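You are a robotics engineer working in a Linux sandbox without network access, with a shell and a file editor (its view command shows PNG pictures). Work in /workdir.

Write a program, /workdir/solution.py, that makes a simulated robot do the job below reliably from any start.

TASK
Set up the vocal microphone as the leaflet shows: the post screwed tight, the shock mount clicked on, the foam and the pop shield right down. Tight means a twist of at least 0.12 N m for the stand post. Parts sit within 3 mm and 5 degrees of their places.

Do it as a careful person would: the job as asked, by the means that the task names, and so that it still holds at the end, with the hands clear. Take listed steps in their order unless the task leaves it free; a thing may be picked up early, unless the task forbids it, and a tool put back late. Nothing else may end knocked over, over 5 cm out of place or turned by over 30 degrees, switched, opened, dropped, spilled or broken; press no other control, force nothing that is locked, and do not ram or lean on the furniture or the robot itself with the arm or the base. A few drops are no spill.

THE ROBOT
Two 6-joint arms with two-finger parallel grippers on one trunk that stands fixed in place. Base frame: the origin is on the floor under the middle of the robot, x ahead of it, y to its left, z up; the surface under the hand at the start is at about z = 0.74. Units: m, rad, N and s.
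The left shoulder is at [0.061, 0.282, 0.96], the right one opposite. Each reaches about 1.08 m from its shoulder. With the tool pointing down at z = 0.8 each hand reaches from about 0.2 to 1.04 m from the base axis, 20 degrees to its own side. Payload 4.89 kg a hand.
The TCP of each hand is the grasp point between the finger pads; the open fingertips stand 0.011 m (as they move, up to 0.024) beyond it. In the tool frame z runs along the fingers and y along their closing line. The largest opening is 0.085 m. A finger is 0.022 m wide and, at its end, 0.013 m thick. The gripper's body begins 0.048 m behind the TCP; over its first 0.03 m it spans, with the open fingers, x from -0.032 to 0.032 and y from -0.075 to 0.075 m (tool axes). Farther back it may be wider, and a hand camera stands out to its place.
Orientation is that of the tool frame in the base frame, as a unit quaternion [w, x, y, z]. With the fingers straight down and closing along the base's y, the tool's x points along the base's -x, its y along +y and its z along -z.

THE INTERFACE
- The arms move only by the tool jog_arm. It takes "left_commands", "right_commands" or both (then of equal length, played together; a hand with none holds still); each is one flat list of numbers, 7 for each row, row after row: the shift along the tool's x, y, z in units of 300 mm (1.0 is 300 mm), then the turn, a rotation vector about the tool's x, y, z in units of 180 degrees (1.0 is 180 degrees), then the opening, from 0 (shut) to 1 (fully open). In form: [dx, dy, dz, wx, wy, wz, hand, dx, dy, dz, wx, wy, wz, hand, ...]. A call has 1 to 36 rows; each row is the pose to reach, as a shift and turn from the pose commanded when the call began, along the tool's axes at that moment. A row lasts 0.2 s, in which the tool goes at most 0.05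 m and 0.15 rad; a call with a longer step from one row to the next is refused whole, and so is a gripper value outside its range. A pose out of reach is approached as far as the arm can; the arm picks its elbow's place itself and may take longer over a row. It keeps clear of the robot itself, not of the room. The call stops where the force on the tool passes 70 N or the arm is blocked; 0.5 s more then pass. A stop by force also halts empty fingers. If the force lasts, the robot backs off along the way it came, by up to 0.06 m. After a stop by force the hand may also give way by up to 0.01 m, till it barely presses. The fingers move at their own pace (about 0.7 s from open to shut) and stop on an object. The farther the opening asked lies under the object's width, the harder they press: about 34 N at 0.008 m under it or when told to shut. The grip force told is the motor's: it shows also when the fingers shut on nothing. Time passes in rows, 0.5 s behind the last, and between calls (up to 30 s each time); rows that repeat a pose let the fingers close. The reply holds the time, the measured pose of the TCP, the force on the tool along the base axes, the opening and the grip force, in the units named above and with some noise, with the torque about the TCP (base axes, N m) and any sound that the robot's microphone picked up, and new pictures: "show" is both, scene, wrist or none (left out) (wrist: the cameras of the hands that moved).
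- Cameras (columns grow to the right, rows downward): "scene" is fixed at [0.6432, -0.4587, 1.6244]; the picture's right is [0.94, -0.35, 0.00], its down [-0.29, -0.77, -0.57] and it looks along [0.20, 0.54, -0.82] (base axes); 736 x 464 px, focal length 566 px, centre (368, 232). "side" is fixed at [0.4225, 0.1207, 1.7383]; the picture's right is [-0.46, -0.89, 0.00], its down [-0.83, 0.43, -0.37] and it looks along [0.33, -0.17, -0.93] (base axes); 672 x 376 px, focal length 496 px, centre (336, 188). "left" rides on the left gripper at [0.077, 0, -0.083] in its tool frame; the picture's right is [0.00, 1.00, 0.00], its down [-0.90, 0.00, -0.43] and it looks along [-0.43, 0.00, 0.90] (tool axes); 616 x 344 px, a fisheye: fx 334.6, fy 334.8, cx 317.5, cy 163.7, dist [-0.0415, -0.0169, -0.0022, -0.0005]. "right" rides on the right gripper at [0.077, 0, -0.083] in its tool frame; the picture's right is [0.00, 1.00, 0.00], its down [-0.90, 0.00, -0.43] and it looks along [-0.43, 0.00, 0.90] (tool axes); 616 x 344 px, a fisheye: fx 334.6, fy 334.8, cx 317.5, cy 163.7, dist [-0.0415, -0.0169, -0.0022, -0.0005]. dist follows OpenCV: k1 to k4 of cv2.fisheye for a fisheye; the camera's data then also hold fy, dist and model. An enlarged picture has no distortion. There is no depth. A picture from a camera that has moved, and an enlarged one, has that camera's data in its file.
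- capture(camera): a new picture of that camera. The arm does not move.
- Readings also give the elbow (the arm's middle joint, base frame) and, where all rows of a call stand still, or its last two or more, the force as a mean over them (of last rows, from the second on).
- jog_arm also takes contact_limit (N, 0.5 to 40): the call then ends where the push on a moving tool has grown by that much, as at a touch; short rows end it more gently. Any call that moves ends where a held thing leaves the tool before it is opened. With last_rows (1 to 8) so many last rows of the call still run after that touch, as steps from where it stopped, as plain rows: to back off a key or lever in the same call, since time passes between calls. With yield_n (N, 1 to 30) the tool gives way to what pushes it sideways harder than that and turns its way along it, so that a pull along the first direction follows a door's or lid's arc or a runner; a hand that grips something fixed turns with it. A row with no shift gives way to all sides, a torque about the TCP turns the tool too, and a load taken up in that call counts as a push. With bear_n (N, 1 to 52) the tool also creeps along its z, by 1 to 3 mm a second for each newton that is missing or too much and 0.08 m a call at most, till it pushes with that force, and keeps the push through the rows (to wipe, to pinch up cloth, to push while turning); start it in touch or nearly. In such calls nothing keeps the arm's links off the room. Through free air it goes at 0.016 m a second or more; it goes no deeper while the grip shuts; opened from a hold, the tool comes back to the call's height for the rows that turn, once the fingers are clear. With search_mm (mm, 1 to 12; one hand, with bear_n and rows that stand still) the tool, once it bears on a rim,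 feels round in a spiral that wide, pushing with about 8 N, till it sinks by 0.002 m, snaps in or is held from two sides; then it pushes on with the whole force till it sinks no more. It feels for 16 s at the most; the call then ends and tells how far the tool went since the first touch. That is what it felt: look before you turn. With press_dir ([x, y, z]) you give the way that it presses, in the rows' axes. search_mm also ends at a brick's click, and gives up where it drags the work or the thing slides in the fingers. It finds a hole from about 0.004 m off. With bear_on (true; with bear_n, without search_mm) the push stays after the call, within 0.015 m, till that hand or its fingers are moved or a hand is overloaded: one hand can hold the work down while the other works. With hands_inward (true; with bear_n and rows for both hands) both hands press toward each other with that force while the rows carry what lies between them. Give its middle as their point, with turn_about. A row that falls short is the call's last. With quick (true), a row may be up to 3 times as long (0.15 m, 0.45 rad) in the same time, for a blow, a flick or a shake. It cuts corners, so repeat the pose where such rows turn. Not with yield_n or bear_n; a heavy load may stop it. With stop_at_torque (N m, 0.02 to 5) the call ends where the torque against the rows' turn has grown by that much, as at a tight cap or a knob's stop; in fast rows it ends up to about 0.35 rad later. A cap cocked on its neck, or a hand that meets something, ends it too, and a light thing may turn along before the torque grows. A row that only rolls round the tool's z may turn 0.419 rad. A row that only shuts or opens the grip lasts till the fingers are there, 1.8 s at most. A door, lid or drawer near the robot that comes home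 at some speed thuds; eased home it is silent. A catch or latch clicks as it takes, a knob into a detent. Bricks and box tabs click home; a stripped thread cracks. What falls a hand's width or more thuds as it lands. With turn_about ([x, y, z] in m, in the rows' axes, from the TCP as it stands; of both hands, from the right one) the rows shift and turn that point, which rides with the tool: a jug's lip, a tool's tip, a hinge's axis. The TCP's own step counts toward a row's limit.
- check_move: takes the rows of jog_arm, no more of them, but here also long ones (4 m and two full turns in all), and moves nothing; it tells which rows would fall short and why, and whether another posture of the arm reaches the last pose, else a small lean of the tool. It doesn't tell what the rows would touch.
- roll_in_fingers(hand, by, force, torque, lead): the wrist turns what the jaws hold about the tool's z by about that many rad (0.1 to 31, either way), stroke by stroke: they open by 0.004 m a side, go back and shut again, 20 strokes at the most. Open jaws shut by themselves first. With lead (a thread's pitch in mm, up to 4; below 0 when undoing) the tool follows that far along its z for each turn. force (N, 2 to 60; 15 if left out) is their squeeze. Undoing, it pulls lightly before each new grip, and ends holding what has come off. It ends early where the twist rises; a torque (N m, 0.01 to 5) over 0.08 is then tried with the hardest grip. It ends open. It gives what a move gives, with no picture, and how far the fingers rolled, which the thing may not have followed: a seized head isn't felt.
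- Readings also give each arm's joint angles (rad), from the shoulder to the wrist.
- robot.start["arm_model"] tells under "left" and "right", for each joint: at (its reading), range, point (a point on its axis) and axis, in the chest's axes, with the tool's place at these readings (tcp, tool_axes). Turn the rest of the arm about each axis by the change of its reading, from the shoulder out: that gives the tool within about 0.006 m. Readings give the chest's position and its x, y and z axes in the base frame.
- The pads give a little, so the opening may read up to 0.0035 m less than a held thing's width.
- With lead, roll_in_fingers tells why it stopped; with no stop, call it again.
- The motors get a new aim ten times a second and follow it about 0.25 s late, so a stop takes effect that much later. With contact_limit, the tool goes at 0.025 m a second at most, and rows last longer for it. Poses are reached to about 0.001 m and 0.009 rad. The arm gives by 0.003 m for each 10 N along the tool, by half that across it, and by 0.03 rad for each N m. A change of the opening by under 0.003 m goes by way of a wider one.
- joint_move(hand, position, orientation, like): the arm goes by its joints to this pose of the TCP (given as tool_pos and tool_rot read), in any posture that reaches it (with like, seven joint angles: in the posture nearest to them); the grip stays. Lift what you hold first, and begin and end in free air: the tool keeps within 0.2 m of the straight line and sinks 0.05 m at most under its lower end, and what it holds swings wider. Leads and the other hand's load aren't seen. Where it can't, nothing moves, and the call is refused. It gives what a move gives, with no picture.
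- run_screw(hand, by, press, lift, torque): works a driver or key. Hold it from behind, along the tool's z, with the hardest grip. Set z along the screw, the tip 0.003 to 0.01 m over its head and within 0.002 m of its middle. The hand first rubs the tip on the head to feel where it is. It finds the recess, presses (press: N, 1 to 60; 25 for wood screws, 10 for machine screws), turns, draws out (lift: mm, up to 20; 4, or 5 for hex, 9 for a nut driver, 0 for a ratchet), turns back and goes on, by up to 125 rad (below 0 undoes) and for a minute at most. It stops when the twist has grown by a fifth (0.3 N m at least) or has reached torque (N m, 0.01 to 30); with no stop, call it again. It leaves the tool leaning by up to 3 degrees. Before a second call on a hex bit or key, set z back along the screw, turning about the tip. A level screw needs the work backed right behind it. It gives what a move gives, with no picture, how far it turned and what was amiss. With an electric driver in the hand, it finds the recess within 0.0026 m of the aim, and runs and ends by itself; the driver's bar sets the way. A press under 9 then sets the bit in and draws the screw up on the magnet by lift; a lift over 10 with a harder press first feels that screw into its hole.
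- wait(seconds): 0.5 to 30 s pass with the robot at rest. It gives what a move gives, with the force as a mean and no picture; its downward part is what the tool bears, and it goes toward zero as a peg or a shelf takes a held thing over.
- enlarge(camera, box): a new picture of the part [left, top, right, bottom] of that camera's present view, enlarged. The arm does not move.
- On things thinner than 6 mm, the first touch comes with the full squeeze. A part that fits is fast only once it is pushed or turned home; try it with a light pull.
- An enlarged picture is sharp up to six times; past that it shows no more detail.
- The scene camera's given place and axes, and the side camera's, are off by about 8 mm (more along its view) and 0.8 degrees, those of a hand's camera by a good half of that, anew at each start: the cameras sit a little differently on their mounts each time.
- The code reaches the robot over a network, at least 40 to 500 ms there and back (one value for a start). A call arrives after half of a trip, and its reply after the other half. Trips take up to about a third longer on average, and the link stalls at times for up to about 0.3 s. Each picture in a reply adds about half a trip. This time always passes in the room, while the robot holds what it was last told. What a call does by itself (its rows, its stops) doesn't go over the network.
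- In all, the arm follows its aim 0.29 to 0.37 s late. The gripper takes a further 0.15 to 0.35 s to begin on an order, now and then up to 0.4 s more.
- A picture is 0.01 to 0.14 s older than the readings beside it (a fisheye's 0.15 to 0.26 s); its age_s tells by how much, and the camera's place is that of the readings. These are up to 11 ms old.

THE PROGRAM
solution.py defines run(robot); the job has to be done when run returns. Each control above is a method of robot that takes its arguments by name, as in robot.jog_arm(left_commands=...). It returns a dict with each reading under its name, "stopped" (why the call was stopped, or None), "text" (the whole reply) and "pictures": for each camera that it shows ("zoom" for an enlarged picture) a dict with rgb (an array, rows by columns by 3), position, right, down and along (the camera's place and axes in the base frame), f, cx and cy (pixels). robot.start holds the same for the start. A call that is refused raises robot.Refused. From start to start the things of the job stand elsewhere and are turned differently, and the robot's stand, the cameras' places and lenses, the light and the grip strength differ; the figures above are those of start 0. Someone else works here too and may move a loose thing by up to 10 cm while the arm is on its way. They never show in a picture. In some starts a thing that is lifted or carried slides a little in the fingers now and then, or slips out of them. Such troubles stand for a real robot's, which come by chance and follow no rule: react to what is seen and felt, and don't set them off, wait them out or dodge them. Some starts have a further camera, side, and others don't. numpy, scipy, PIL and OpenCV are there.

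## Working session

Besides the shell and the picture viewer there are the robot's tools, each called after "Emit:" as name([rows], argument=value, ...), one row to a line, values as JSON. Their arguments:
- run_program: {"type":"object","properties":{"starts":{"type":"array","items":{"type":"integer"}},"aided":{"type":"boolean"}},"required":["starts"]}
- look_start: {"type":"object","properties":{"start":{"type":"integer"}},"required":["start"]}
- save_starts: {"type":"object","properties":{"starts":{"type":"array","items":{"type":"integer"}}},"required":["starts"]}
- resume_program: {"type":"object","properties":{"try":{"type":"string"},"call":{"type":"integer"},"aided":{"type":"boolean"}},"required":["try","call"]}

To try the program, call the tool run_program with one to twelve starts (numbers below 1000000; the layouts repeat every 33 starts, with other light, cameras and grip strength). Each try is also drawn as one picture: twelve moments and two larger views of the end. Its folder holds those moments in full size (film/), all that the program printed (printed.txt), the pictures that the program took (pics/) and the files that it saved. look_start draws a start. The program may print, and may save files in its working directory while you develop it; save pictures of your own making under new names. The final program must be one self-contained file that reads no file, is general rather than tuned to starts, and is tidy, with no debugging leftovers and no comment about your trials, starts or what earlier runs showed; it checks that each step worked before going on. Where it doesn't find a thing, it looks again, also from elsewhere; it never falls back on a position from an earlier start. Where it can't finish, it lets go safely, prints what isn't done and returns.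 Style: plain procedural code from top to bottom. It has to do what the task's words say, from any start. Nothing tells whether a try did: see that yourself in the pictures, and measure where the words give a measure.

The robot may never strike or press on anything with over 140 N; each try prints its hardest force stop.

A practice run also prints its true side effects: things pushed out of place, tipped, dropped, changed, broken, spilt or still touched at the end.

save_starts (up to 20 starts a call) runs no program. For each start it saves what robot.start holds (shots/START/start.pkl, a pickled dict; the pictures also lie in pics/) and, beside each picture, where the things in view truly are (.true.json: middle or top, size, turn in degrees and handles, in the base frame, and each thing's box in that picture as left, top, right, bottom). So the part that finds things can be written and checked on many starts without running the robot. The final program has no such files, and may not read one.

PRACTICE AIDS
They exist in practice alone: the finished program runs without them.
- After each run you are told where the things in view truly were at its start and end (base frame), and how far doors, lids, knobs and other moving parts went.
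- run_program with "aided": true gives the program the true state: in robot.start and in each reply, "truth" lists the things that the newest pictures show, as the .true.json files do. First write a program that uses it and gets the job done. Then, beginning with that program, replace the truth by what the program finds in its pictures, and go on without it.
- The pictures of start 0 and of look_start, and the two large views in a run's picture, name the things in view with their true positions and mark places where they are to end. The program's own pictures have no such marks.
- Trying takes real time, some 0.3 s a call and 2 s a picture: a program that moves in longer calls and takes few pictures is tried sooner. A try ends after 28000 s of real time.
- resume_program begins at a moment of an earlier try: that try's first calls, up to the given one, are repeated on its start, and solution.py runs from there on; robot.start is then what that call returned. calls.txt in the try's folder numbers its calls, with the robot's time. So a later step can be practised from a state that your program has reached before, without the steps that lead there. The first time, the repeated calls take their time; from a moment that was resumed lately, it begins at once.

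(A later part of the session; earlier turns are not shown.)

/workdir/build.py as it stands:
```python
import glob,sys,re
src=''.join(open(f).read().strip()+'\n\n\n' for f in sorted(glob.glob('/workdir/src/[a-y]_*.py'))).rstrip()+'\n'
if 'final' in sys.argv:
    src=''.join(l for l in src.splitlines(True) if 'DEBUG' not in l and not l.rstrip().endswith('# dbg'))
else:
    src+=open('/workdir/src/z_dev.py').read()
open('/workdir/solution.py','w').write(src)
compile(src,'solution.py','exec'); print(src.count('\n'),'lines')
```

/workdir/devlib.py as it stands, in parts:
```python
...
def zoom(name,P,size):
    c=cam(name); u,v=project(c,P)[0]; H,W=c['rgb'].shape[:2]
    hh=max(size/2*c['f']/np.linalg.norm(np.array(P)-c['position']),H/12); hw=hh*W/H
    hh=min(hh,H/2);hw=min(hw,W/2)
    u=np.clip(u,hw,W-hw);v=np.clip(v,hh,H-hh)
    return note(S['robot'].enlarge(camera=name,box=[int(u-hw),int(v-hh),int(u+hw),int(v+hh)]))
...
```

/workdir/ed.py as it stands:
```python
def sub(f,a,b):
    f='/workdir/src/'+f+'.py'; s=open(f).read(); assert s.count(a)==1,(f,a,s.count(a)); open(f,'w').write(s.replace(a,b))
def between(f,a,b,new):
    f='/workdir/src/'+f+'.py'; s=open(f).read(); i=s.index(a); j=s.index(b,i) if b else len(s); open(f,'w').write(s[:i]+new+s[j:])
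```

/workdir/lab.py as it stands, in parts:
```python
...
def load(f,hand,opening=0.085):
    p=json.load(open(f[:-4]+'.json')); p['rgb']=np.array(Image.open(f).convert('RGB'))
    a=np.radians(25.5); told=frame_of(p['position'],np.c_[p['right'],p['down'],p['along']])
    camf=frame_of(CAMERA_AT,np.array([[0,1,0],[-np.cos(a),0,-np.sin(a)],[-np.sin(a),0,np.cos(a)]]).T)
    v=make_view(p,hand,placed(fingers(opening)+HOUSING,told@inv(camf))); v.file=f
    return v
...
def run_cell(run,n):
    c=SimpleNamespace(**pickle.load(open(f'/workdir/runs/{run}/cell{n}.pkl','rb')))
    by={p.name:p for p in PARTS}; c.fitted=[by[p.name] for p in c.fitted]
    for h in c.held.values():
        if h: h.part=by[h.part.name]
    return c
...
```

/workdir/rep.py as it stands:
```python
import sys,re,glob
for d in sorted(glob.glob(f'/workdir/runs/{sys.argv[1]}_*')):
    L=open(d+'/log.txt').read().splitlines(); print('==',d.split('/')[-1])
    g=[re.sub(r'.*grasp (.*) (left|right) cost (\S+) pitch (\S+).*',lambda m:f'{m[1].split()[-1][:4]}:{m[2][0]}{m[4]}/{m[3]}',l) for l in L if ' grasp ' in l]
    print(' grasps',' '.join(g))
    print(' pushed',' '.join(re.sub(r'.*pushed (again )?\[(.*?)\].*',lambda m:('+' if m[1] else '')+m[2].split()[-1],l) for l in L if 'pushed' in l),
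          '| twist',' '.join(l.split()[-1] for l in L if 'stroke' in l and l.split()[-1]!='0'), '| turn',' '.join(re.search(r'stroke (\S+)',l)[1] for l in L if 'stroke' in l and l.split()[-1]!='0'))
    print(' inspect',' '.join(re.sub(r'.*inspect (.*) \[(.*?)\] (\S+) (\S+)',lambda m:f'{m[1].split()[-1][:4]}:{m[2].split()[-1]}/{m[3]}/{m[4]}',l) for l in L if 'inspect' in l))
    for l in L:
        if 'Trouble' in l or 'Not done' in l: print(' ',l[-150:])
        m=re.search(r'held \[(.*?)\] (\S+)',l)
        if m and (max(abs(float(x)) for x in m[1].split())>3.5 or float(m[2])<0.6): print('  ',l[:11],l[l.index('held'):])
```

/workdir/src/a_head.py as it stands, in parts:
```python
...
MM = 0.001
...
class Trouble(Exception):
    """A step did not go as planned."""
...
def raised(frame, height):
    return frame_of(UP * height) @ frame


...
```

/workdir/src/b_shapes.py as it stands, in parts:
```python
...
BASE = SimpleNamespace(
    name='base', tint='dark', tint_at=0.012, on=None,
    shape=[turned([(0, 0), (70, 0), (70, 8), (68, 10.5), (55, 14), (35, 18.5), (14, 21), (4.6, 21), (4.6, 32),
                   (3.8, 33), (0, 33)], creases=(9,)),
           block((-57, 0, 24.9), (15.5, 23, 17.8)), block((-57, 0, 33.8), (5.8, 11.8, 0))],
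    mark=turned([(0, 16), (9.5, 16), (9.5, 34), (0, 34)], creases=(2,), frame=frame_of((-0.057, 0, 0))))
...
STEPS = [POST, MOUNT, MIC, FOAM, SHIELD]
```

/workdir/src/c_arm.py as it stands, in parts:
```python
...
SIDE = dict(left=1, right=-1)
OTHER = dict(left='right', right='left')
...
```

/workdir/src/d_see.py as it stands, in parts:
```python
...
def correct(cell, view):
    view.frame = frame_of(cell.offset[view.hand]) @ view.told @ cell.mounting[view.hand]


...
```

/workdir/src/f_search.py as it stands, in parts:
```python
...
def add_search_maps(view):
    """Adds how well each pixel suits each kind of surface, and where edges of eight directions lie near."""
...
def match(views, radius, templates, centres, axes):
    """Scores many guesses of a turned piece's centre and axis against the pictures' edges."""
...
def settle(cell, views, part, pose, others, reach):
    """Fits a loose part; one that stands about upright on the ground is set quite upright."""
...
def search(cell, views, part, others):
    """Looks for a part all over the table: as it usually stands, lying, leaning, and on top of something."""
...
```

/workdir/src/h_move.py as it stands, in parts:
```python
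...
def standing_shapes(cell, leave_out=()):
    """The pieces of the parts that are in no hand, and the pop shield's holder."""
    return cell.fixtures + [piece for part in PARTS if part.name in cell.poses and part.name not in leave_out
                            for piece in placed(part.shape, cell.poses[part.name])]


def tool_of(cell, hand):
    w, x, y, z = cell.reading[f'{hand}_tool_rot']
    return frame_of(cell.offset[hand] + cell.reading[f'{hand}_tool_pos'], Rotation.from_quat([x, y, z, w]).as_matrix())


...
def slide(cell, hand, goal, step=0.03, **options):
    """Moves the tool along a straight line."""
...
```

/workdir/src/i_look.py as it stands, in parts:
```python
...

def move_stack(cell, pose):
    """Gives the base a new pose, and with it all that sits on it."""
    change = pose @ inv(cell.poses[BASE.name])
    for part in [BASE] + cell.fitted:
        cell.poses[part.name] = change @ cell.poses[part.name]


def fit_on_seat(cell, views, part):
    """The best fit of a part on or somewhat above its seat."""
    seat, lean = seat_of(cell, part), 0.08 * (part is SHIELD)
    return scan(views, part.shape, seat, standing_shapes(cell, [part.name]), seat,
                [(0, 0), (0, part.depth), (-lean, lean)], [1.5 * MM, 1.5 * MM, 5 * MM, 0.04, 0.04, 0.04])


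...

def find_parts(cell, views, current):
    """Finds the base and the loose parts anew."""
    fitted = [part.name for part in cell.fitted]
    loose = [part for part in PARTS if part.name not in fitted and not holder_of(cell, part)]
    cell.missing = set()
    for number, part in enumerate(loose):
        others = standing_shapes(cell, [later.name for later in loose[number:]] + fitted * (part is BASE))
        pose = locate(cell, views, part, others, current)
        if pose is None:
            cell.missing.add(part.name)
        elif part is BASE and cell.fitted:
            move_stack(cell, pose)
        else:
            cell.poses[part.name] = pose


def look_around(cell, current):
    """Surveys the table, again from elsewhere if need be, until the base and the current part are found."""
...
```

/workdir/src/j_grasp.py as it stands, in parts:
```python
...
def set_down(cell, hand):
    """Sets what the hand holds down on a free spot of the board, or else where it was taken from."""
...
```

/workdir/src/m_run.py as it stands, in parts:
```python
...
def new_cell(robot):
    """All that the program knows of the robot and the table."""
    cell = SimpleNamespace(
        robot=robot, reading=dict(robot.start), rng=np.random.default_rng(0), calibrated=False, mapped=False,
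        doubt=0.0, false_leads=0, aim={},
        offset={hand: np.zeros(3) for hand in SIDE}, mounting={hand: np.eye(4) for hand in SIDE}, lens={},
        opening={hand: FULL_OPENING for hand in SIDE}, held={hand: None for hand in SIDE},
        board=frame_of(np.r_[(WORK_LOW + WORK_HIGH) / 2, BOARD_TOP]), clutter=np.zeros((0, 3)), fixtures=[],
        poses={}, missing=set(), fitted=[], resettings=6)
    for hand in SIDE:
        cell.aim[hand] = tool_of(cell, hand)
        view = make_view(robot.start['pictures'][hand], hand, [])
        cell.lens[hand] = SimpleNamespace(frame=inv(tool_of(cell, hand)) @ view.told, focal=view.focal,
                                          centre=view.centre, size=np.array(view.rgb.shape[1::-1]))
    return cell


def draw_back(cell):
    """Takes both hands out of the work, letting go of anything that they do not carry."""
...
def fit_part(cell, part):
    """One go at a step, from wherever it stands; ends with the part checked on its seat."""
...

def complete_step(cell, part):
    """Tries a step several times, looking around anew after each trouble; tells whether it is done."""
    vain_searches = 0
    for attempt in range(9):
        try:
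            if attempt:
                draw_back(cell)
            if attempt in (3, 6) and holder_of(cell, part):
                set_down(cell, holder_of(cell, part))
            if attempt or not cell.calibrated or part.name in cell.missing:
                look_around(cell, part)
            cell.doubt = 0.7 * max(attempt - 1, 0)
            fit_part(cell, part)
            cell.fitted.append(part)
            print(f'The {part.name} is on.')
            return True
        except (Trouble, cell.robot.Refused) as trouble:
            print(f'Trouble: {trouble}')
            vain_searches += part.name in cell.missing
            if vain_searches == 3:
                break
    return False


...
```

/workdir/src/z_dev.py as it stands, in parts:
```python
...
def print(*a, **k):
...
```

Emit:
resume_program(try="040_start36", call=214, aided=true)

```text
start 36: the program ran to its end; ended at 1256 s after 274 calls; force stops 0; side effects: vm cradle on the floor; vm foam is still touched; picture: runs/041_start36/film.png
truly, at the start (base frame, m): round stand base middle [0.753, 0.215, 0.769], turned 179.0 degrees; vocal microphone middle [0.937, 0.027, 0.814], turned -7.0 degrees; foam windscreen middle [0.798, 0.371, 0.774], turned -118.0 degrees; pop shield middle [0.84, 0.31, 0.864], turned -89.0 degrees; stand post middle [0.75, -0.051, 0.778], turned 12.0 degrees; shock mount middle [0.826, 0.096, 0.778], turned -77.0 degrees; synthesiser tuning knob middle [0.775, -0.187, 0.803], turned to -0.0 degrees (shut -135.0, open 135.0); synthesiser speed knob middle [0.775, -0.259, 0.803], turned to -0.0 degrees (shut -135.0, open 135.0); desk synthesiser middle [0.723, -0.295, 0.769], turned -90.0 degrees; synthesiser brightness knob middle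 [0.775, -0.331, 0.803], turned to -0.0 degrees (shut -135.0, open 135.0); red t-shirt middle [0.737, 0.821, 0.774]; synthesiser loudness knob middle [0.775, -0.403, 0.803], turned to -0.0 degrees (shut -135.0, open 135.0)
truly, at the end (base frame, m): round stand base middle [0.752, 0.215, 0.769], turned 179.0 degrees; vocal microphone middle [0.668, 0.208, 0.78], turned 139.0 degrees; foam windscreen middle [0.417, -0.481, 1.147], turned 148.0 degrees; pop shield middle [0.84, 0.311, 0.864], turned -89.0 degrees; stand post middle [0.752, 0.215, 0.811], turned 108.0 degrees; shock mount middle [0.414, 0.066, 0.023], turned -21.0 degrees
truly, parts that move: synthesiser tuning knob turns from -135 (shut) to 135 (open) degrees: -0 at the start, -0 to -0 on the way, -0 at the end; synthesiser speed knob turns from -135 (shut) to 135 (open) degrees: -0 at the start, -0 to -0 on the way, -0 at the end; synthesiser brightness knob turns from -135 (shut) to 135 (open) degrees: -0 at the start, -0 to -0 on the way, -0 at the end; synthesiser loudness knob turns from -135 (shut) to 135 (open) degrees: -0 at the start, -0 to -0 on the way, -0 at the end
Trouble: the stand is no longer where it was
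Trouble: the stand is no longer where it was
Trouble: the stand is no longer where it was
Trouble: the stand is no longer where it was
Trouble: the stand is no longer where it was
Trouble: the stand is no longer where it was
Trouble: the stand is no longer where it was
Trouble: the stand is no longer where it was
Trouble: the stand is no longer where it was
real 885 s
```

```bash
cd /workdir && head -24 runs/041_start36/log.txt | cut -c1-170; ls runs/041_start36/film; head -5 runs/041_start36/calls.txt; cat runs/041_start36/printed.txt | head
```

```text
[  80  605] found base (array([0.7522, 0.2152, 0.752 ]), 0) 0.73 2348
[  81  605] found pop shield (array([0.8394, 0.308 , 0.7518]), 2) 0.9 1210
[  85  605] found foam (array([0.8034, 0.395 , 0.74  ]), 0) 0.99 370
[  89  605] grasp foam left cost 0.87 pitch 15 [-1.  0. 40.] 76
[ 102  621] close foam [ 0.   0.1 -0. ] 0.96 100
   reach [-2.7  2.1  0.7] [ 1.  2. -6.]
   reach2 [ 1.  -0.2 -0.9]
[ 132  643]  stack [ 0.5 -0.5  0. ] 0.29 452 [ 132  643] Trouble: the stand is no longer where it was
[ 197  685] found base (array([0.7521, 0.216 , 0.752 ]), 0) 0.72 909
[ 198  685] found pop shield (array([0.8391, 0.3059, 0.7521]), 3) 0.88 300
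[ 217  698]  stack [ 0.7 -1.2  0. ] 0.31 435 [ 217  698] Trouble: the stand is no longer where it was
[ 276  740] found base (array([0.7524, 0.2158, 0.752 ]), 0) 0.73 912
[ 276  740] found pop shield (array([0.8395, 0.3058, 0.7521]), 3) 0.9 302
[ 294  753]  stack [ 0.1 -1.1  0. ] 0.3 446 [ 294  753] Trouble: the stand is no longer where it was
[ 391  854] found base (array([0.7522, 0.2153, 0.752 ]), 0) 0.74 2337
[ 392  854] found pop shield (array([0.8392, 0.3078, 0.7516]), 2) 0.89 1211
[ 397  854] found foam (array([0.8428, 0.0622, 0.752 ]), 0) 0.99 1095
[ 399  854] grasp foam right cost 1.29 pitch 30 [-1.  0. 40.] 76
[ 410  870] close foam [ 0.2  0.2 -0. ] 0.96 96
   reach [ 0.2 -0.1 -0.6] [4. 2. 2.]
[ 432  889]  stack [-0.5 -0.  -0. ] 0.22 376 [ 432  889] Trouble: the stand is no longer where it was
[ 487  933] found base (array([0.7522, 0.2151, 0.752 ]), 0) 0.75 1440
[ 487  933] found pop shield (array([0.8396, 0.3077, 0.752 ]), 2) 0.92 909
[ 503  947]  stack [-0.5 -0.   0. ] 0.21 376 [ 503  947] Trouble: the stand is no longer where it was
00_0s.png
01_39s.png
02_106s.png
03_139s.png
04_210s.png
05_296s.png
06_409s.png
07_575s.png
08_794s.png
09_933s.png
10_1094s.png
11_1256s.png
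1 1.8 s jog_arm
2 3.4 s jog_arm
3 5.6 s jog_arm
4 6.7 s jog_arm
5 9.8 s jog_arm
Trouble: the stand is no longer where it was
Trouble: the stand is no longer where it was
Trouble: the stand is no longer where it was
Trouble: the stand is no longer where it was
Trouble: the stand is no longer where it was
Trouble: the stand is no longer where it was
Trouble: the stand is no longer where it was
Trouble: the stand is no longer where it was
Trouble: the stand is no longer where it was
real 885 s
```

View /workdir/runs/041_start36/film.png

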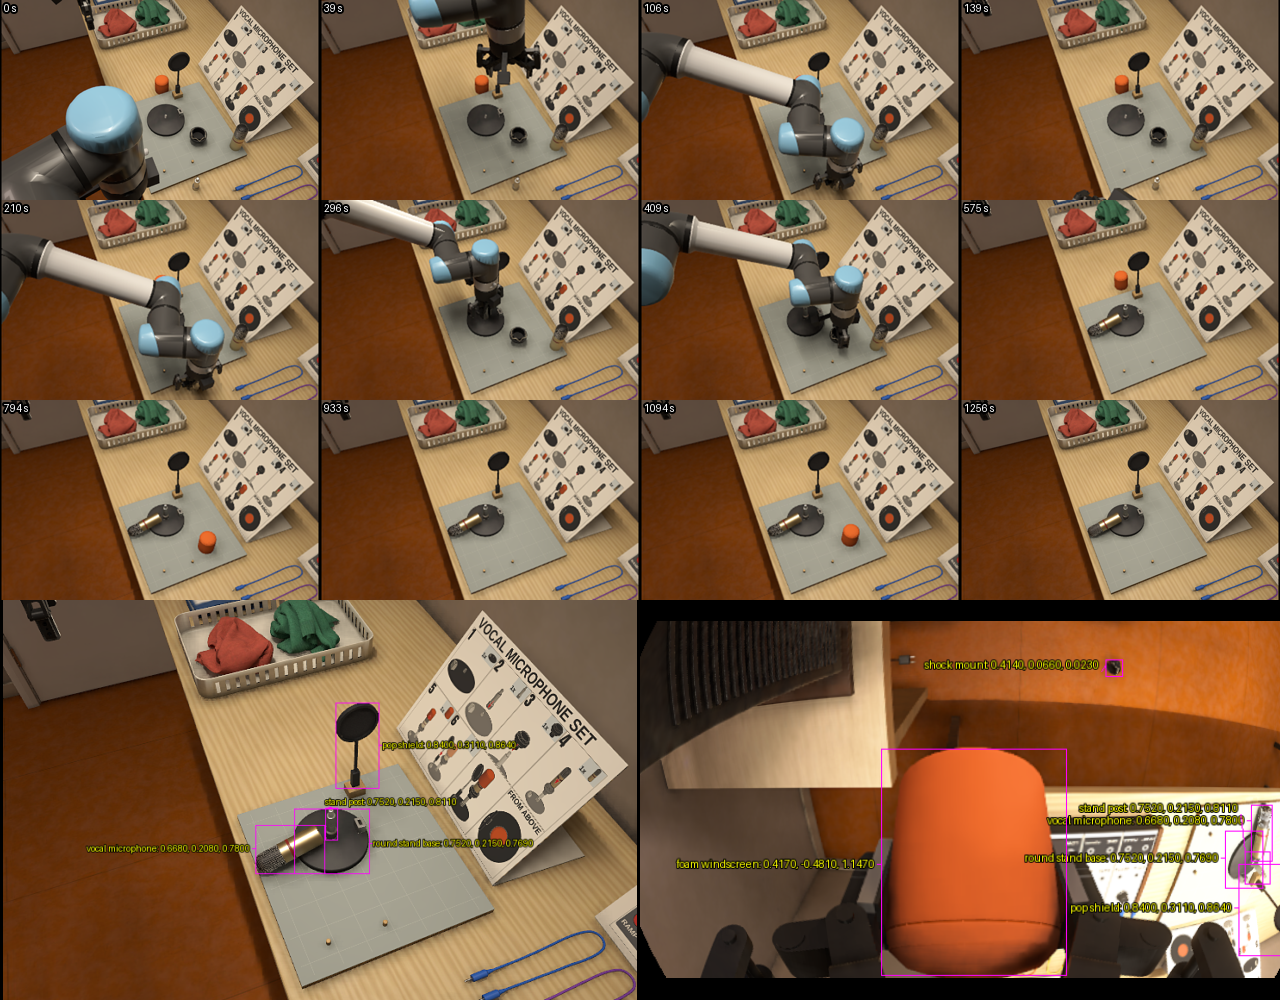

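```bash
cd /workdir && export OMP_NUM_THREADS=1 && cat > t.py <<'E'
from lab import *
import lab,re,os
lab.print=lambda *a,**k:None
w=lambda *a: sys.stdout.write(' '.join(map(str,a))+'\n')
def surveys(run):
    fs=sorted(glob.glob(f'runs/{run}/pics/*zoom.png'))
    ts=[float(l.split()[1]) for l in open(f'runs/{run}/calls.txt') if 'enlarge' in l]
    if len(fs)!=len(ts): ts=ts[-len(fs):]
    return fs,np.array(ts)
for d in sorted(glob.glob('runs/03[189]*')+glob.glob('runs/04[01]*')):
    run=d[5:]; fs,ts=surveys(run); L=open(d+'/log.txt').read().splitlines(); n=0; last=0; done=0
    for l in L:
        m=re.match(r'\[ *\d+ +(\d+)\] (.*)',l)
        if not m: continue
        if re.search(r'\] (Trouble|The |Not)',l): n+=1; last=int(m[1])
        if m[2].startswith('found base') and (n or run.startswith('041')) and done<2:
            c=run_cell(run,max(n,1))
            if not c.fitted: continue
            done+=1
            idx=np.flatnonzero((ts>last)&(ts<=int(m[1])+1))[-12:]
            V=[]
            for k,i in enumerate(idx):
                held=[h for h in SIDE if c.held[h]]
                hand=OTHER[held[0]] if held and len(idx)<=6 else ('right' if k<6 else 'left')
                v=load(fs[i],hand); correct(c,v); add_search_maps(v); V.append(v)
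            b=settle(c,V,BASE,c.poses['base'],standing_shapes(c,['base']),4*MM)
            w(run,len(V),'base %.2f'%b[1],' | '.join('%s %.2f/%d'%(p.name[:5],*fit_on_seat(c,V,p)[1:]) for p in c.fitted))
E
python t.py
```

```text
031_start213 12 base 0.91 post 0.76/363 | shock 0.76/964 | micro 0.88/1157
031_start217 12 base 0.91 post 0.68/343 | shock 0.77/903 | micro 0.89/1110
039_start240 12 base 0.80 post 0.73/893
039_start242 12 base 0.90 post 0.76/367 | shock 0.82/1229
040_start36 12 base 0.90 post 0.75/375 | shock 0.83/864 | micro 0.87/931
040_start36 6 base 0.88 post 0.77/190 | shock 0.78/314 | micro 0.86/183
040_start38 12 base 0.90 post 0.74/366 | shock 0.79/878 | micro 0.93/225 | foam 0.92/775
040_start40 12 base 0.81 post 0.73/529
040_start40 12 base 0.86 post 0.67/136 | shock 0.74/403 | micro 0.79/66 | foam 0.96/372
040_start43 12 base 0.89 post 0.70/360 | shock 0.79/1285
040_start43 12 base 0.87 post 0.72/358 | shock 0.79/894 | micro 0.89/182 | foam 0.93/740
040_start45 12 base 0.87 post 0.75/646
041_start36 12 base 0.81 post 0.72/373 | shock 0.14/864 | micro 0.18/1040
041_start36 8 base 0.45 post 0.43/199 | shock 0.17/428 | micro 0.14/466
```

```bash
cd /workdir && python - <<'E'
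from ed import *
sub('i_look','''def find_parts(cell, views, current):''','''def check_fitted(cell, views):
    """Takes a fitted part that is no longer on its seat, and all after it, for loose again."""
    for number, part in enumerate(cell.fitted):
        _, share, count = fit_on_seat(cell, views, part)
        if count > 50 and share < 0.3:
            del cell.fitted[number:]
            raise Trouble(f'the {part.name} has come off')


def find_parts(cell, views, current):''')
sub('i_look','''            move_stack(cell, pose)
        else:''','''            move_stack(cell, pose)
            check_fitted(cell, views)
        else:''')
between('m_run','def complete_step','    try:\n        for hand in SIDE:\n            if cell.held','''def complete_step(cell):
    """Tries the next step several times, looking around anew after each trouble; tells whether it is done."""
    vain_searches = 0
    for attempt in range(9):
        part = STEPS[len(cell.fitted)]
        try:
            if attempt:
                draw_back(cell)
            for hand, held in cell.held.items():
                if held and (held.part is not part or attempt in (3, 6)):
                    set_down(cell, hand)
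            if attempt or not cell.calibrated or part.name in cell.missing:
                look_around(cell, part)
            cell.doubt = 0.7 * max(attempt - 1, 0)
            fit_part(cell, part)
            cell.fitted.append(part)
            print(f'The {part.name} is on.')
            return True
        except (Trouble, cell.robot.Refused) as trouble:
            print(f'Trouble: {trouble}')
            vain_searches += part.name in cell.missing
            if vain_searches == 3:
                break
    return False


def run(robot):
    cell = new_cell(robot)
    for hand in SIDE:
        tool = tool_of(cell, hand)
        slide(cell, hand, raised(tool, max(1.1 - tool[2, 3], 0)))
    for _ in range(2 * len(STEPS)):
        if len(cell.fitted) == len(STEPS) or not complete_step(cell):
            break
    if len(cell.fitted) < len(STEPS):
        print('Not done:', ', '.join(part.name for part in STEPS[len(cell.fitted):]))
''')
E
python build.py; tail -32 src/m_run.py | head -0; cp -r src src_bak_042
```

```text
1798 lines
```

Emit:
run_program(starts=[244,245,246,247,248,249])

```text
start 244: the program ran to its end; ended at 610 s after 229 calls; force stops 0; side effects: none; picture: runs/042_start244/film.png
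truly, at the start (base frame, m): round stand base middle [0.645, 0.061, 0.769], turned 61.0 degrees; vocal microphone middle [0.892, -0.221, 0.762], turned 2.0 degrees; foam windscreen middle [0.859, 0.094, 0.786], turned 7.0 degrees; pop shield middle [0.8, 0.201, 0.864], turned -90.0 degrees; stand post middle [0.695, -0.167, 0.778], turned -145.0 degrees; shock mount middle [0.774, -0.122, 0.778], turned 0.0 degrees; synthesiser tuning knob middle [0.725, -0.287, 0.803], turned to -0.0 degrees (shut -135.0, open 135.0); synthesiser speed knob middle [0.725, -0.359, 0.803], turned to -0.0 degrees (shut -135.0, open 135.0); desk synthesiser middle [0.673, -0.395, 0.769], turned -90.0 degrees; synthesiser brightness knob middle [0.725, -0.431, 0.803], turned to -0.0 degrees (shut -135.0, open 135.0); purple patch plug middle [0.826, -0.273, 0.746], turned -93.0 degrees; blue patch plug middle [0.826, -0.237, 0.746], turned -90.0 degrees; synthesiser loudness knob middle [0.725, -0.503, 0.803], turned to -0.0 degrees (shut -135.0, open 135.0); purple patch plug middle [0.826, -0.307, 0.746], turned -90.0 degrees; blue patch plug middle [0.826, -0.203, 0.746], turned -90.0 degrees; yellow patch plug middle [0.826, -0.343, 0.746], turned -90.0 degrees
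truly, at the end (base frame, m): round stand base middle [0.645, 0.06, 0.769], turned 61.0 degrees; vocal microphone middle [0.644, 0.061, 0.92], turned 129.0 degrees; foam windscreen middle [0.644, 0.062, 0.962], turned -22.0 degrees; pop shield middle [0.618, 0.012, 0.88], turned -120.0 degrees; stand post middle [0.645, 0.06, 0.811], turned -137.0 degrees; shock mount middle [0.645, 0.06, 0.859], turned 31.0 degrees
truly, parts that move: synthesiser tuning knob turns from -135 (shut) to 135 (open) degrees: -0 at the start, -0 to -0 on the way, -0 at the end; synthesiser speed knob turns from -135 (shut) to 135 (open) degrees: -0 at the start, -0 to -0 on the way, -0 at the end; synthesiser brightness knob turns from -135 (shut) to 135 (open) degrees: -0 at the start, -0 to -0 on the way, -0 at the end; synthesiser loudness knob turns from -135 (shut) to 135 (open) degrees: -0 at the start, -0 to -0 on the way, -0 at the end
real 648 s

start 245: the program ran to its end; ended at 547 s after 209 calls; force stops 0; side effects: none; picture: runs/042_start245/film.png
truly, at the start (base frame, m): round stand base middle [0.838, 0.029, 0.769], turned 178.0 degrees; vocal microphone middle [0.959, -0.156, 0.814], turned -34.0 degrees; foam windscreen middle [0.88, -0.209, 0.774], turned 179.0 degrees; pop shield middle [0.894, 0.159, 0.864], turned -91.0 degrees; stand post middle [0.702, -0.215, 0.778], turned -164.0 degrees; shock mount middle [0.785, -0.146, 0.778], turned -55.0 degrees; synthesiser tuning knob middle [0.825, -0.337, 0.803], turned to -0.0 degrees (shut -135.0, open 135.0); synthesiser speed knob middle [0.825, -0.409, 0.803], turned to -0.0 degrees (shut -135.0, open 135.0); desk synthesiser middle [0.773, -0.445, 0.769], turned -90.0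 degrees; synthesiser brightness knob middle [0.825, -0.481, 0.803], turned to -0.0 degrees (shut -135.0, open 135.0); microphone work board middle [0.832, 0.013, 0.757], turned -91.0 degrees; synthesiser loudness knob middle [0.825, -0.553, 0.803], turned to -0.0 degrees (shut -135.0, open 135.0)
truly, at the end (base frame, m): round stand base middle [0.839, 0.029, 0.769], turned 178.0 degrees; vocal microphone middle [0.838, 0.029, 0.92], turned -21.0 degrees; foam windscreen middle [0.839, 0.028, 0.962], turned -71.0 degrees; pop shield middle [0.897, 0.027, 0.88], turned 179.0 degrees; stand post middle [0.839, 0.029, 0.811], turned -54.0 degrees; shock mount middle [0.839, 0.029, 0.859], turned 63.0 degrees
truly, parts that move: synthesiser tuning knob turns from -135 (shut) to 135 (open) degrees: -0 at the start, -0 to -0 on the way, -0 at the end; synthesiser speed knob turns from -135 (shut) to 135 (open) degrees: -0 at the start, -0 to -0 on the way, -0 at the end; synthesiser brightness knob turns from -135 (shut) to 135 (open) degrees: -0 at the start, -0 to -0 on the way, -0 at the end; synthesiser loudness knob turns from -135 (shut) to 135 (open) degrees: -0 at the start, -0 to -0 on the way, -0 at the end
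real 582 s

start 246: the program ran to its end; ended at 623 s after 221 calls; force stops 0; side effects: none; picture: runs/042_start246/film.png
truly, at the start (base frame, m): round stand base middle [0.767, 0.127, 0.769], turned 104.0 degrees; vocal microphone middle [0.882, -0.071, 0.814], turned -35.0 degrees; foam windscreen middle [0.947, 0.036, 0.786], turned -164.0 degrees; pop shield middle [0.85, 0.251, 0.864], turned -90.0 degrees; stand post middle [0.667, -0.103, 0.778], turned -151.0 degrees; shock mount middle [0.769, -0.046, 0.778], turned -109.0 degrees; microphone work board middle [0.79, 0.105, 0.757], turned -90.0 degrees; synthesiser tuning knob middle [0.775, -0.237, 0.803], turned to -0.0 degrees (shut -135.0, open 135.0); synthesiser speed knob middle [0.775, -0.309, 0.803], turned to -0.0 degrees (shut -135.0, open 135.0); desk synthesiser middle [0.723, -0.345, 0.769], turned -90.0 degrees; synthesiser brightness knob middle [0.775, -0.381, 0.803], turned to -0.0 degrees (shut -135.0, open 135.0)
truly, at the end (base frame, m): round stand base middle [0.768, 0.126, 0.769], turned 104.0 degrees; vocal microphone middle [0.768, 0.127, 0.92], turned -27.0 degrees; foam windscreen middle [0.769, 0.126, 0.962], turned -150.0 degrees; pop shield middle [0.783, 0.069, 0.88], turned -76.0 degrees; stand post middle [0.768, 0.126, 0.811], turned -40.0 degrees; shock mount middle [0.768, 0.126, 0.859], turned -93.0 degrees
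truly, parts that move: synthesiser tuning knob turns from -135 (shut) to 135 (open) degrees: -0 at the start, -0 to -0 on the way, -0 at the end; synthesiser speed knob turns from -135 (shut) to 135 (open) degrees: -0 at the start, -0 to -0 on the way, -0 at the end; synthesiser brightness knob turns from -135 (shut) to 135 (open) degrees: -0 at the start, -0 to -0 on the way, -0 at the end; synthesiser loudness knob turns from -135 (shut) to 135 (open) degrees: -0 at the start, -0 to -0 on the way, -0 at the end
real 623 s

start 247: the program ran to its end; ended at 542 s after 227 calls; force stops 0; side effects: none; picture: runs/042_start247/film.png
truly, at the start (base frame, m): round stand base middle [0.714, 0.26, 0.769], turned 84.0 degrees; vocal microphone middle [0.949, -0.164, 0.762], turned 178.0 degrees; foam windscreen middle [0.86, 0.02, 0.786], turned 22.0 degrees; pop shield middle [0.85, 0.251, 0.864], turned -90.0 degrees; stand post middle [0.66, -0.112, 0.778], turned -96.0 degrees; shock mount middle [0.818, -0.07, 0.778], turned 82.0 degrees; synthesiser tuning knob middle [0.775, -0.237, 0.803], turned to -0.0 degrees (shut -135.0, open 135.0); synthesiser speed knob middle [0.775, -0.309, 0.803], turned to -0.0 degrees (shut -135.0, open 135.0); microphone work board middle [0.79, 0.105, 0.757], turned -90.0 degrees; desk synthesiser middle [0.723, -0.345, 0.769], turned -90.0 degrees
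truly, at the end (base frame, m): round stand base middle [0.715, 0.261, 0.769], turned 83.0 degrees; vocal microphone middle [0.715, 0.261, 0.92], turned 15.0 degrees; foam windscreen middle [0.716, 0.261, 0.962], turned 46.0 degrees; pop shield middle [0.708, 0.205, 0.88], turned -96.0 degrees; stand post middle [0.715, 0.261, 0.811], turned -7.0 degrees; shock mount middle [0.715, 0.261, 0.859], turned 106.0 degrees
truly, parts that move: synthesiser tuning knob turns from -135 (shut) to 135 (open) degrees: -0 at the start, -0 to -0 on the way, -0 at the end; synthesiser speed knob turns from -135 (shut) to 135 (open) degrees: -0 at the start, -0 to -0 on the way, -0 at the end; synthesiser brightness knob turns from -135 (shut) to 135 (open) degrees: -0 at the start, -0 to -0 on the way, -0 at the end; synthesiser loudness knob turns from -135 (shut) to 135 (open) degrees: -0 at the start, -0 to -0 on the way, -0 at the end
real 586 s

start 248: the program ran to its end; ended at 526 s after 213 calls; force stops 0; side effects: none; picture: runs/042_start248/film.png
truly, at the start (base frame, m): round stand base middle [0.709, 0.054, 0.769], turned 95.0 degrees; vocal microphone middle [0.883, -0.028, 0.814], turned 6.0 degrees; foam windscreen middle [0.893, 0.113, 0.786], turned 35.0 degrees; pop shield middle [0.8, 0.201, 0.864], turned -90.0 degrees; stand post middle [0.619, -0.161, 0.778], turned 165.0 degrees; shock mount middle [0.69, -0.145, 0.766], turned 125.0 degrees; synthesiser tuning knob middle [0.725, -0.287, 0.803], turned to -0.0 degrees (shut -135.0, open 135.0); synthesiser speed knob middle [0.725, -0.359, 0.803], turned to -0.0 degrees (shut -135.0, open 135.0); desk synthesiser middle [0.673, -0.395, 0.769], turned -90.0 degrees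; synthesiser brightness knob middle [0.725, -0.431, 0.803], turned to -0.0 degrees (shut -135.0, open 135.0); synthesiser loudness knob middle [0.725, -0.503, 0.803], turned to -0.0 degrees (shut -135.0, open 135.0); microphone work board middle [0.74, 0.055, 0.757], turned -90.0 degrees; purple patch plug middle [0.826, -0.273, 0.746], turned -90.0 degrees; blue patch plug middle [0.826, -0.237, 0.746], turned -90.0 degrees
truly, at the end (base frame, m): round stand base middle [0.708, 0.055, 0.769], turned 95.0 degrees; vocal microphone middle [0.709, 0.056, 0.92], turned 11.0 degrees; foam windscreen middle [0.708, 0.056, 0.962], turned -4.0 degrees; pop shield middle [0.713, -0.002, 0.88], turned -85.0 degrees; stand post middle [0.708, 0.055, 0.811], turned 116.0 degrees; shock mount middle [0.708, 0.055, 0.859], turned 146.0 degrees
truly, parts that move: synthesiser tuning knob turns from -135 (shut) to 135 (open) degrees: -0 at the start, -0 to -0 on the way, -0 at the end; synthesiser speed knob turns from -135 (shut) to 135 (open) degrees: -0 at the start, -0 to -0 on the way, -0 at the end; synthesiser brightness knob turns from -135 (shut) to 135 (open) degrees: -0 at the start, -0 to -0 on the way, -0 at the end; synthesiser loudness knob turns from -135 (shut) to 135 (open) degrees: -0 at the start, -0 to -0 on the way, -0 at the end
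real 579 s

start 249: the program ran to its end; ended at 502 s after 223 calls; force stops 0; side effects: none; picture: runs/042_start249/film.png
truly, at the start (base frame, m): round stand base middle [0.636, 0.094, 0.769], turned 79.0 degrees; vocal microphone middle [0.891, -0.032, 0.814], turned 152.0 degrees; foam windscreen middle [0.887, 0.119, 0.786], turned -143.0 degrees; pop shield middle [0.788, 0.188, 0.864], turned -86.0 degrees; stand post middle [0.671, -0.213, 0.778], turned -51.0 degrees; shock mount middle [0.708, -0.112, 0.778], turned -21.0 degrees; synthesiser tuning knob middle [0.725, -0.337, 0.803], turned to -0.0 degrees (shut -135.0, open 135.0); synthesiser speed knob middle [0.725, -0.409, 0.803], turned to -0.0 degrees (shut -135.0, open 135.0); desk synthesiser middle [0.673, -0.445, 0.769], turned -90.0 degrees; blue patch plug middle [0.826, -0.253, 0.746], turned -90.0 degrees; blue patch plug middle [0.826, -0.287, 0.746], turned -90.0 degrees; synthesiser brightness knob middle [0.725, -0.481, 0.803], turned to -0.0 degrees (shut -135.0, open 135.0); purple patch plug middle [0.826, -0.323, 0.746], turned -90.0 degrees; purple patch plug middle [0.826, -0.357, 0.746], turned -90.0 degrees; microphone work board middle [0.74, 0.037, 0.757], turned -86.0 degrees; yellow patch plug middle [0.826, -0.393, 0.746], turned -90.0 degrees
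truly, at the end (base frame, m): round stand base middle [0.637, 0.094, 0.769], turned 78.0 degrees; vocal microphone middle [0.637, 0.094, 0.92], turned 170.0 degrees; foam windscreen middle [0.638, 0.096, 0.962], turned -153.0 degrees; pop shield middle [0.626, 0.04, 0.88], turned -102.0 degrees; stand post middle [0.637, 0.094, 0.811], turned -146.0 degrees; shock mount middle [0.637, 0.094, 0.859], turned 42.0 degrees
truly, parts that move: synthesiser tuning knob turns from -135 (shut) to 135 (open) degrees: -0 at the start, -0 to -0 on the way, -0 at the end; synthesiser speed knob turns from -135 (shut) to 135 (open) degrees: -0 at the start, -0 to -0 on the way, -0 at the end; synthesiser brightness knob turns from -135 (shut) to 135 (open) degrees: -0 at the start, -0 to -0 on the way, -0 at the end
real 531 s
```

```bash
cd /workdir && python rep.py 042; grep -h "pushed" runs/042_start2*/log.txt | awk '{print $0}' | cut -c1-100 | grep -c " 1 "; for s in 244 245 246 247 248 249; do sed -n '/The post is on/,/The shock mount is on/p' runs/042_start$s/log.txt | grep pushed | cut -c1-100; done
```

```text
== 042_start244
 grasps post:r0/2.79 moun:r0/0.49 micr:r45/2.65 foam:r30/1.54 shie:l0/3.59
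 pushed 5.9 -0.3 -0. 0.2 2.1 +2. | twist 0.18 | turn 21.8
 inspect post:5./0.4/0.85 post:0.2/0.2/0.85 moun:-0.4/0.2/0.84 micr:-0.1/0.3/0.87 foam:0.1/0.1/0.93 shie:0.2/1.0/0.82
== 042_start245
 grasps post:l0/3.89 moun:r15/1.46 micr:r30/0.82 foam:r15/1.58 shie:l45/5.82
 pushed 6.9 0.4 0.2 0.1 -0.1 | twist 0.183 | turn 22.0
 inspect post:5.1/0.1/0.83 post:0.1/0.1/0.82 moun:-0.1/0.2/0.85 micr:-0.2/0.0/0.92 foam:-0.1/0.4/0.94 shie:0.2/0.9/0.84
   [ 544  504] held [ 1.3  6.3 -5.5] 0.84 191 off [-2.8 -6.4 47.3] 1.8
== 042_start246
 grasps post:l0/2.91 moun:l0/1.18 micr:r15/0.67 foam:r30/2.0 shie:l0/3.94
 pushed 5.4 0.1 0.3 0.5 0.3 | twist 0.177 | turn 22.1
 inspect post:4.8/0.1/0.84 post:0.1/0.2/0.82 moun:-0.1/0.4/0.83 micr:-0./0.3/0.87 foam:0.1/0.3/0.95 shie:-0.3/0.9/0.86
   [ 475  442] held [-1.3  1.1 -7.8] 0.84 260 off [ 1.6  1.1 56.2] 1.0
   [ 584  575] held [-3.  -1.2 -4.7] 0.76 206 off [-1.3  1.3 47.9] 0.5
== 042_start247
 grasps post:l0/2.31 moun:r30/1.42 micr:r45/4.02 foam:r30/0.95 shie:l0/3.68
 pushed 6.1 0.6 -0.1 0.1 2.8 +2.8 | twist 0.18 | turn 22.5
 inspect post:5./0.0/0.81 post:-0.3/0.2/0.83 moun:0.4/0.5/0.83 micr:-0.1/0.2/0.82 foam:0.1/0.2/0.94 shie:-0.7/0.2/0.88
== 042_start248
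 grasps post:r0/3.53 moun:r0/1.86 micr:r15/0.58 foam:r45/2.46 shie:l0/3.82
 pushed 5.9 -1.1 0.3 -0.1 2.1 +1.6 | twist 0.178 | turn 22.6
 inspect post:5./0.1/0.81 post:0.9/0.2/0.79 moun:-1./0.2/0.83 micr:-0./0.1/0.85 foam:0.1/0.9/0.85 shie:0.3/0.5/0.87
== 042_start249
 grasps post:r0/1.94 moun:l0/0.94 micr:r15/0.58 foam:r30/2.21 shie:l0/3.52
 pushed 6.3 -0.5 -0.1 0.4 2.8 +2.7 | twist 0.188 | turn 23.3
 inspect post:5.7/0.2/0.85 post:0.7/0.2/0.83 moun:-0.3/0.1/0.87 micr:-0.1/0.2/0.84 foam:0.1/0.1/0.94 shie:0.2/0.7/0.9
6
[ 443  363] pushed [ 0.2 -0.  -0.3] [-2.5, -5.6, 14.0] 1 None
[ 397  333] pushed [-0.3  0.3  0.4] [1.3, 1.4, 11.0] 1 None
[ 441  395] pushed [-0.2 -0.2  0.1] [-2.5, 1.4, 13.7] 1 None
[ 399  319] pushed [-0.1  0.   0.6] [-0.6, -3.1, 12.0] 1 None
[ 402  324] pushed [ 0.  -0.4 -1.1] [2.2, 0.4, 11.2] 1 None
[ 364  314] pushed [ 0.2 -0.3 -0.5] [-1.3, 1.6, 14.1] 1 None
```

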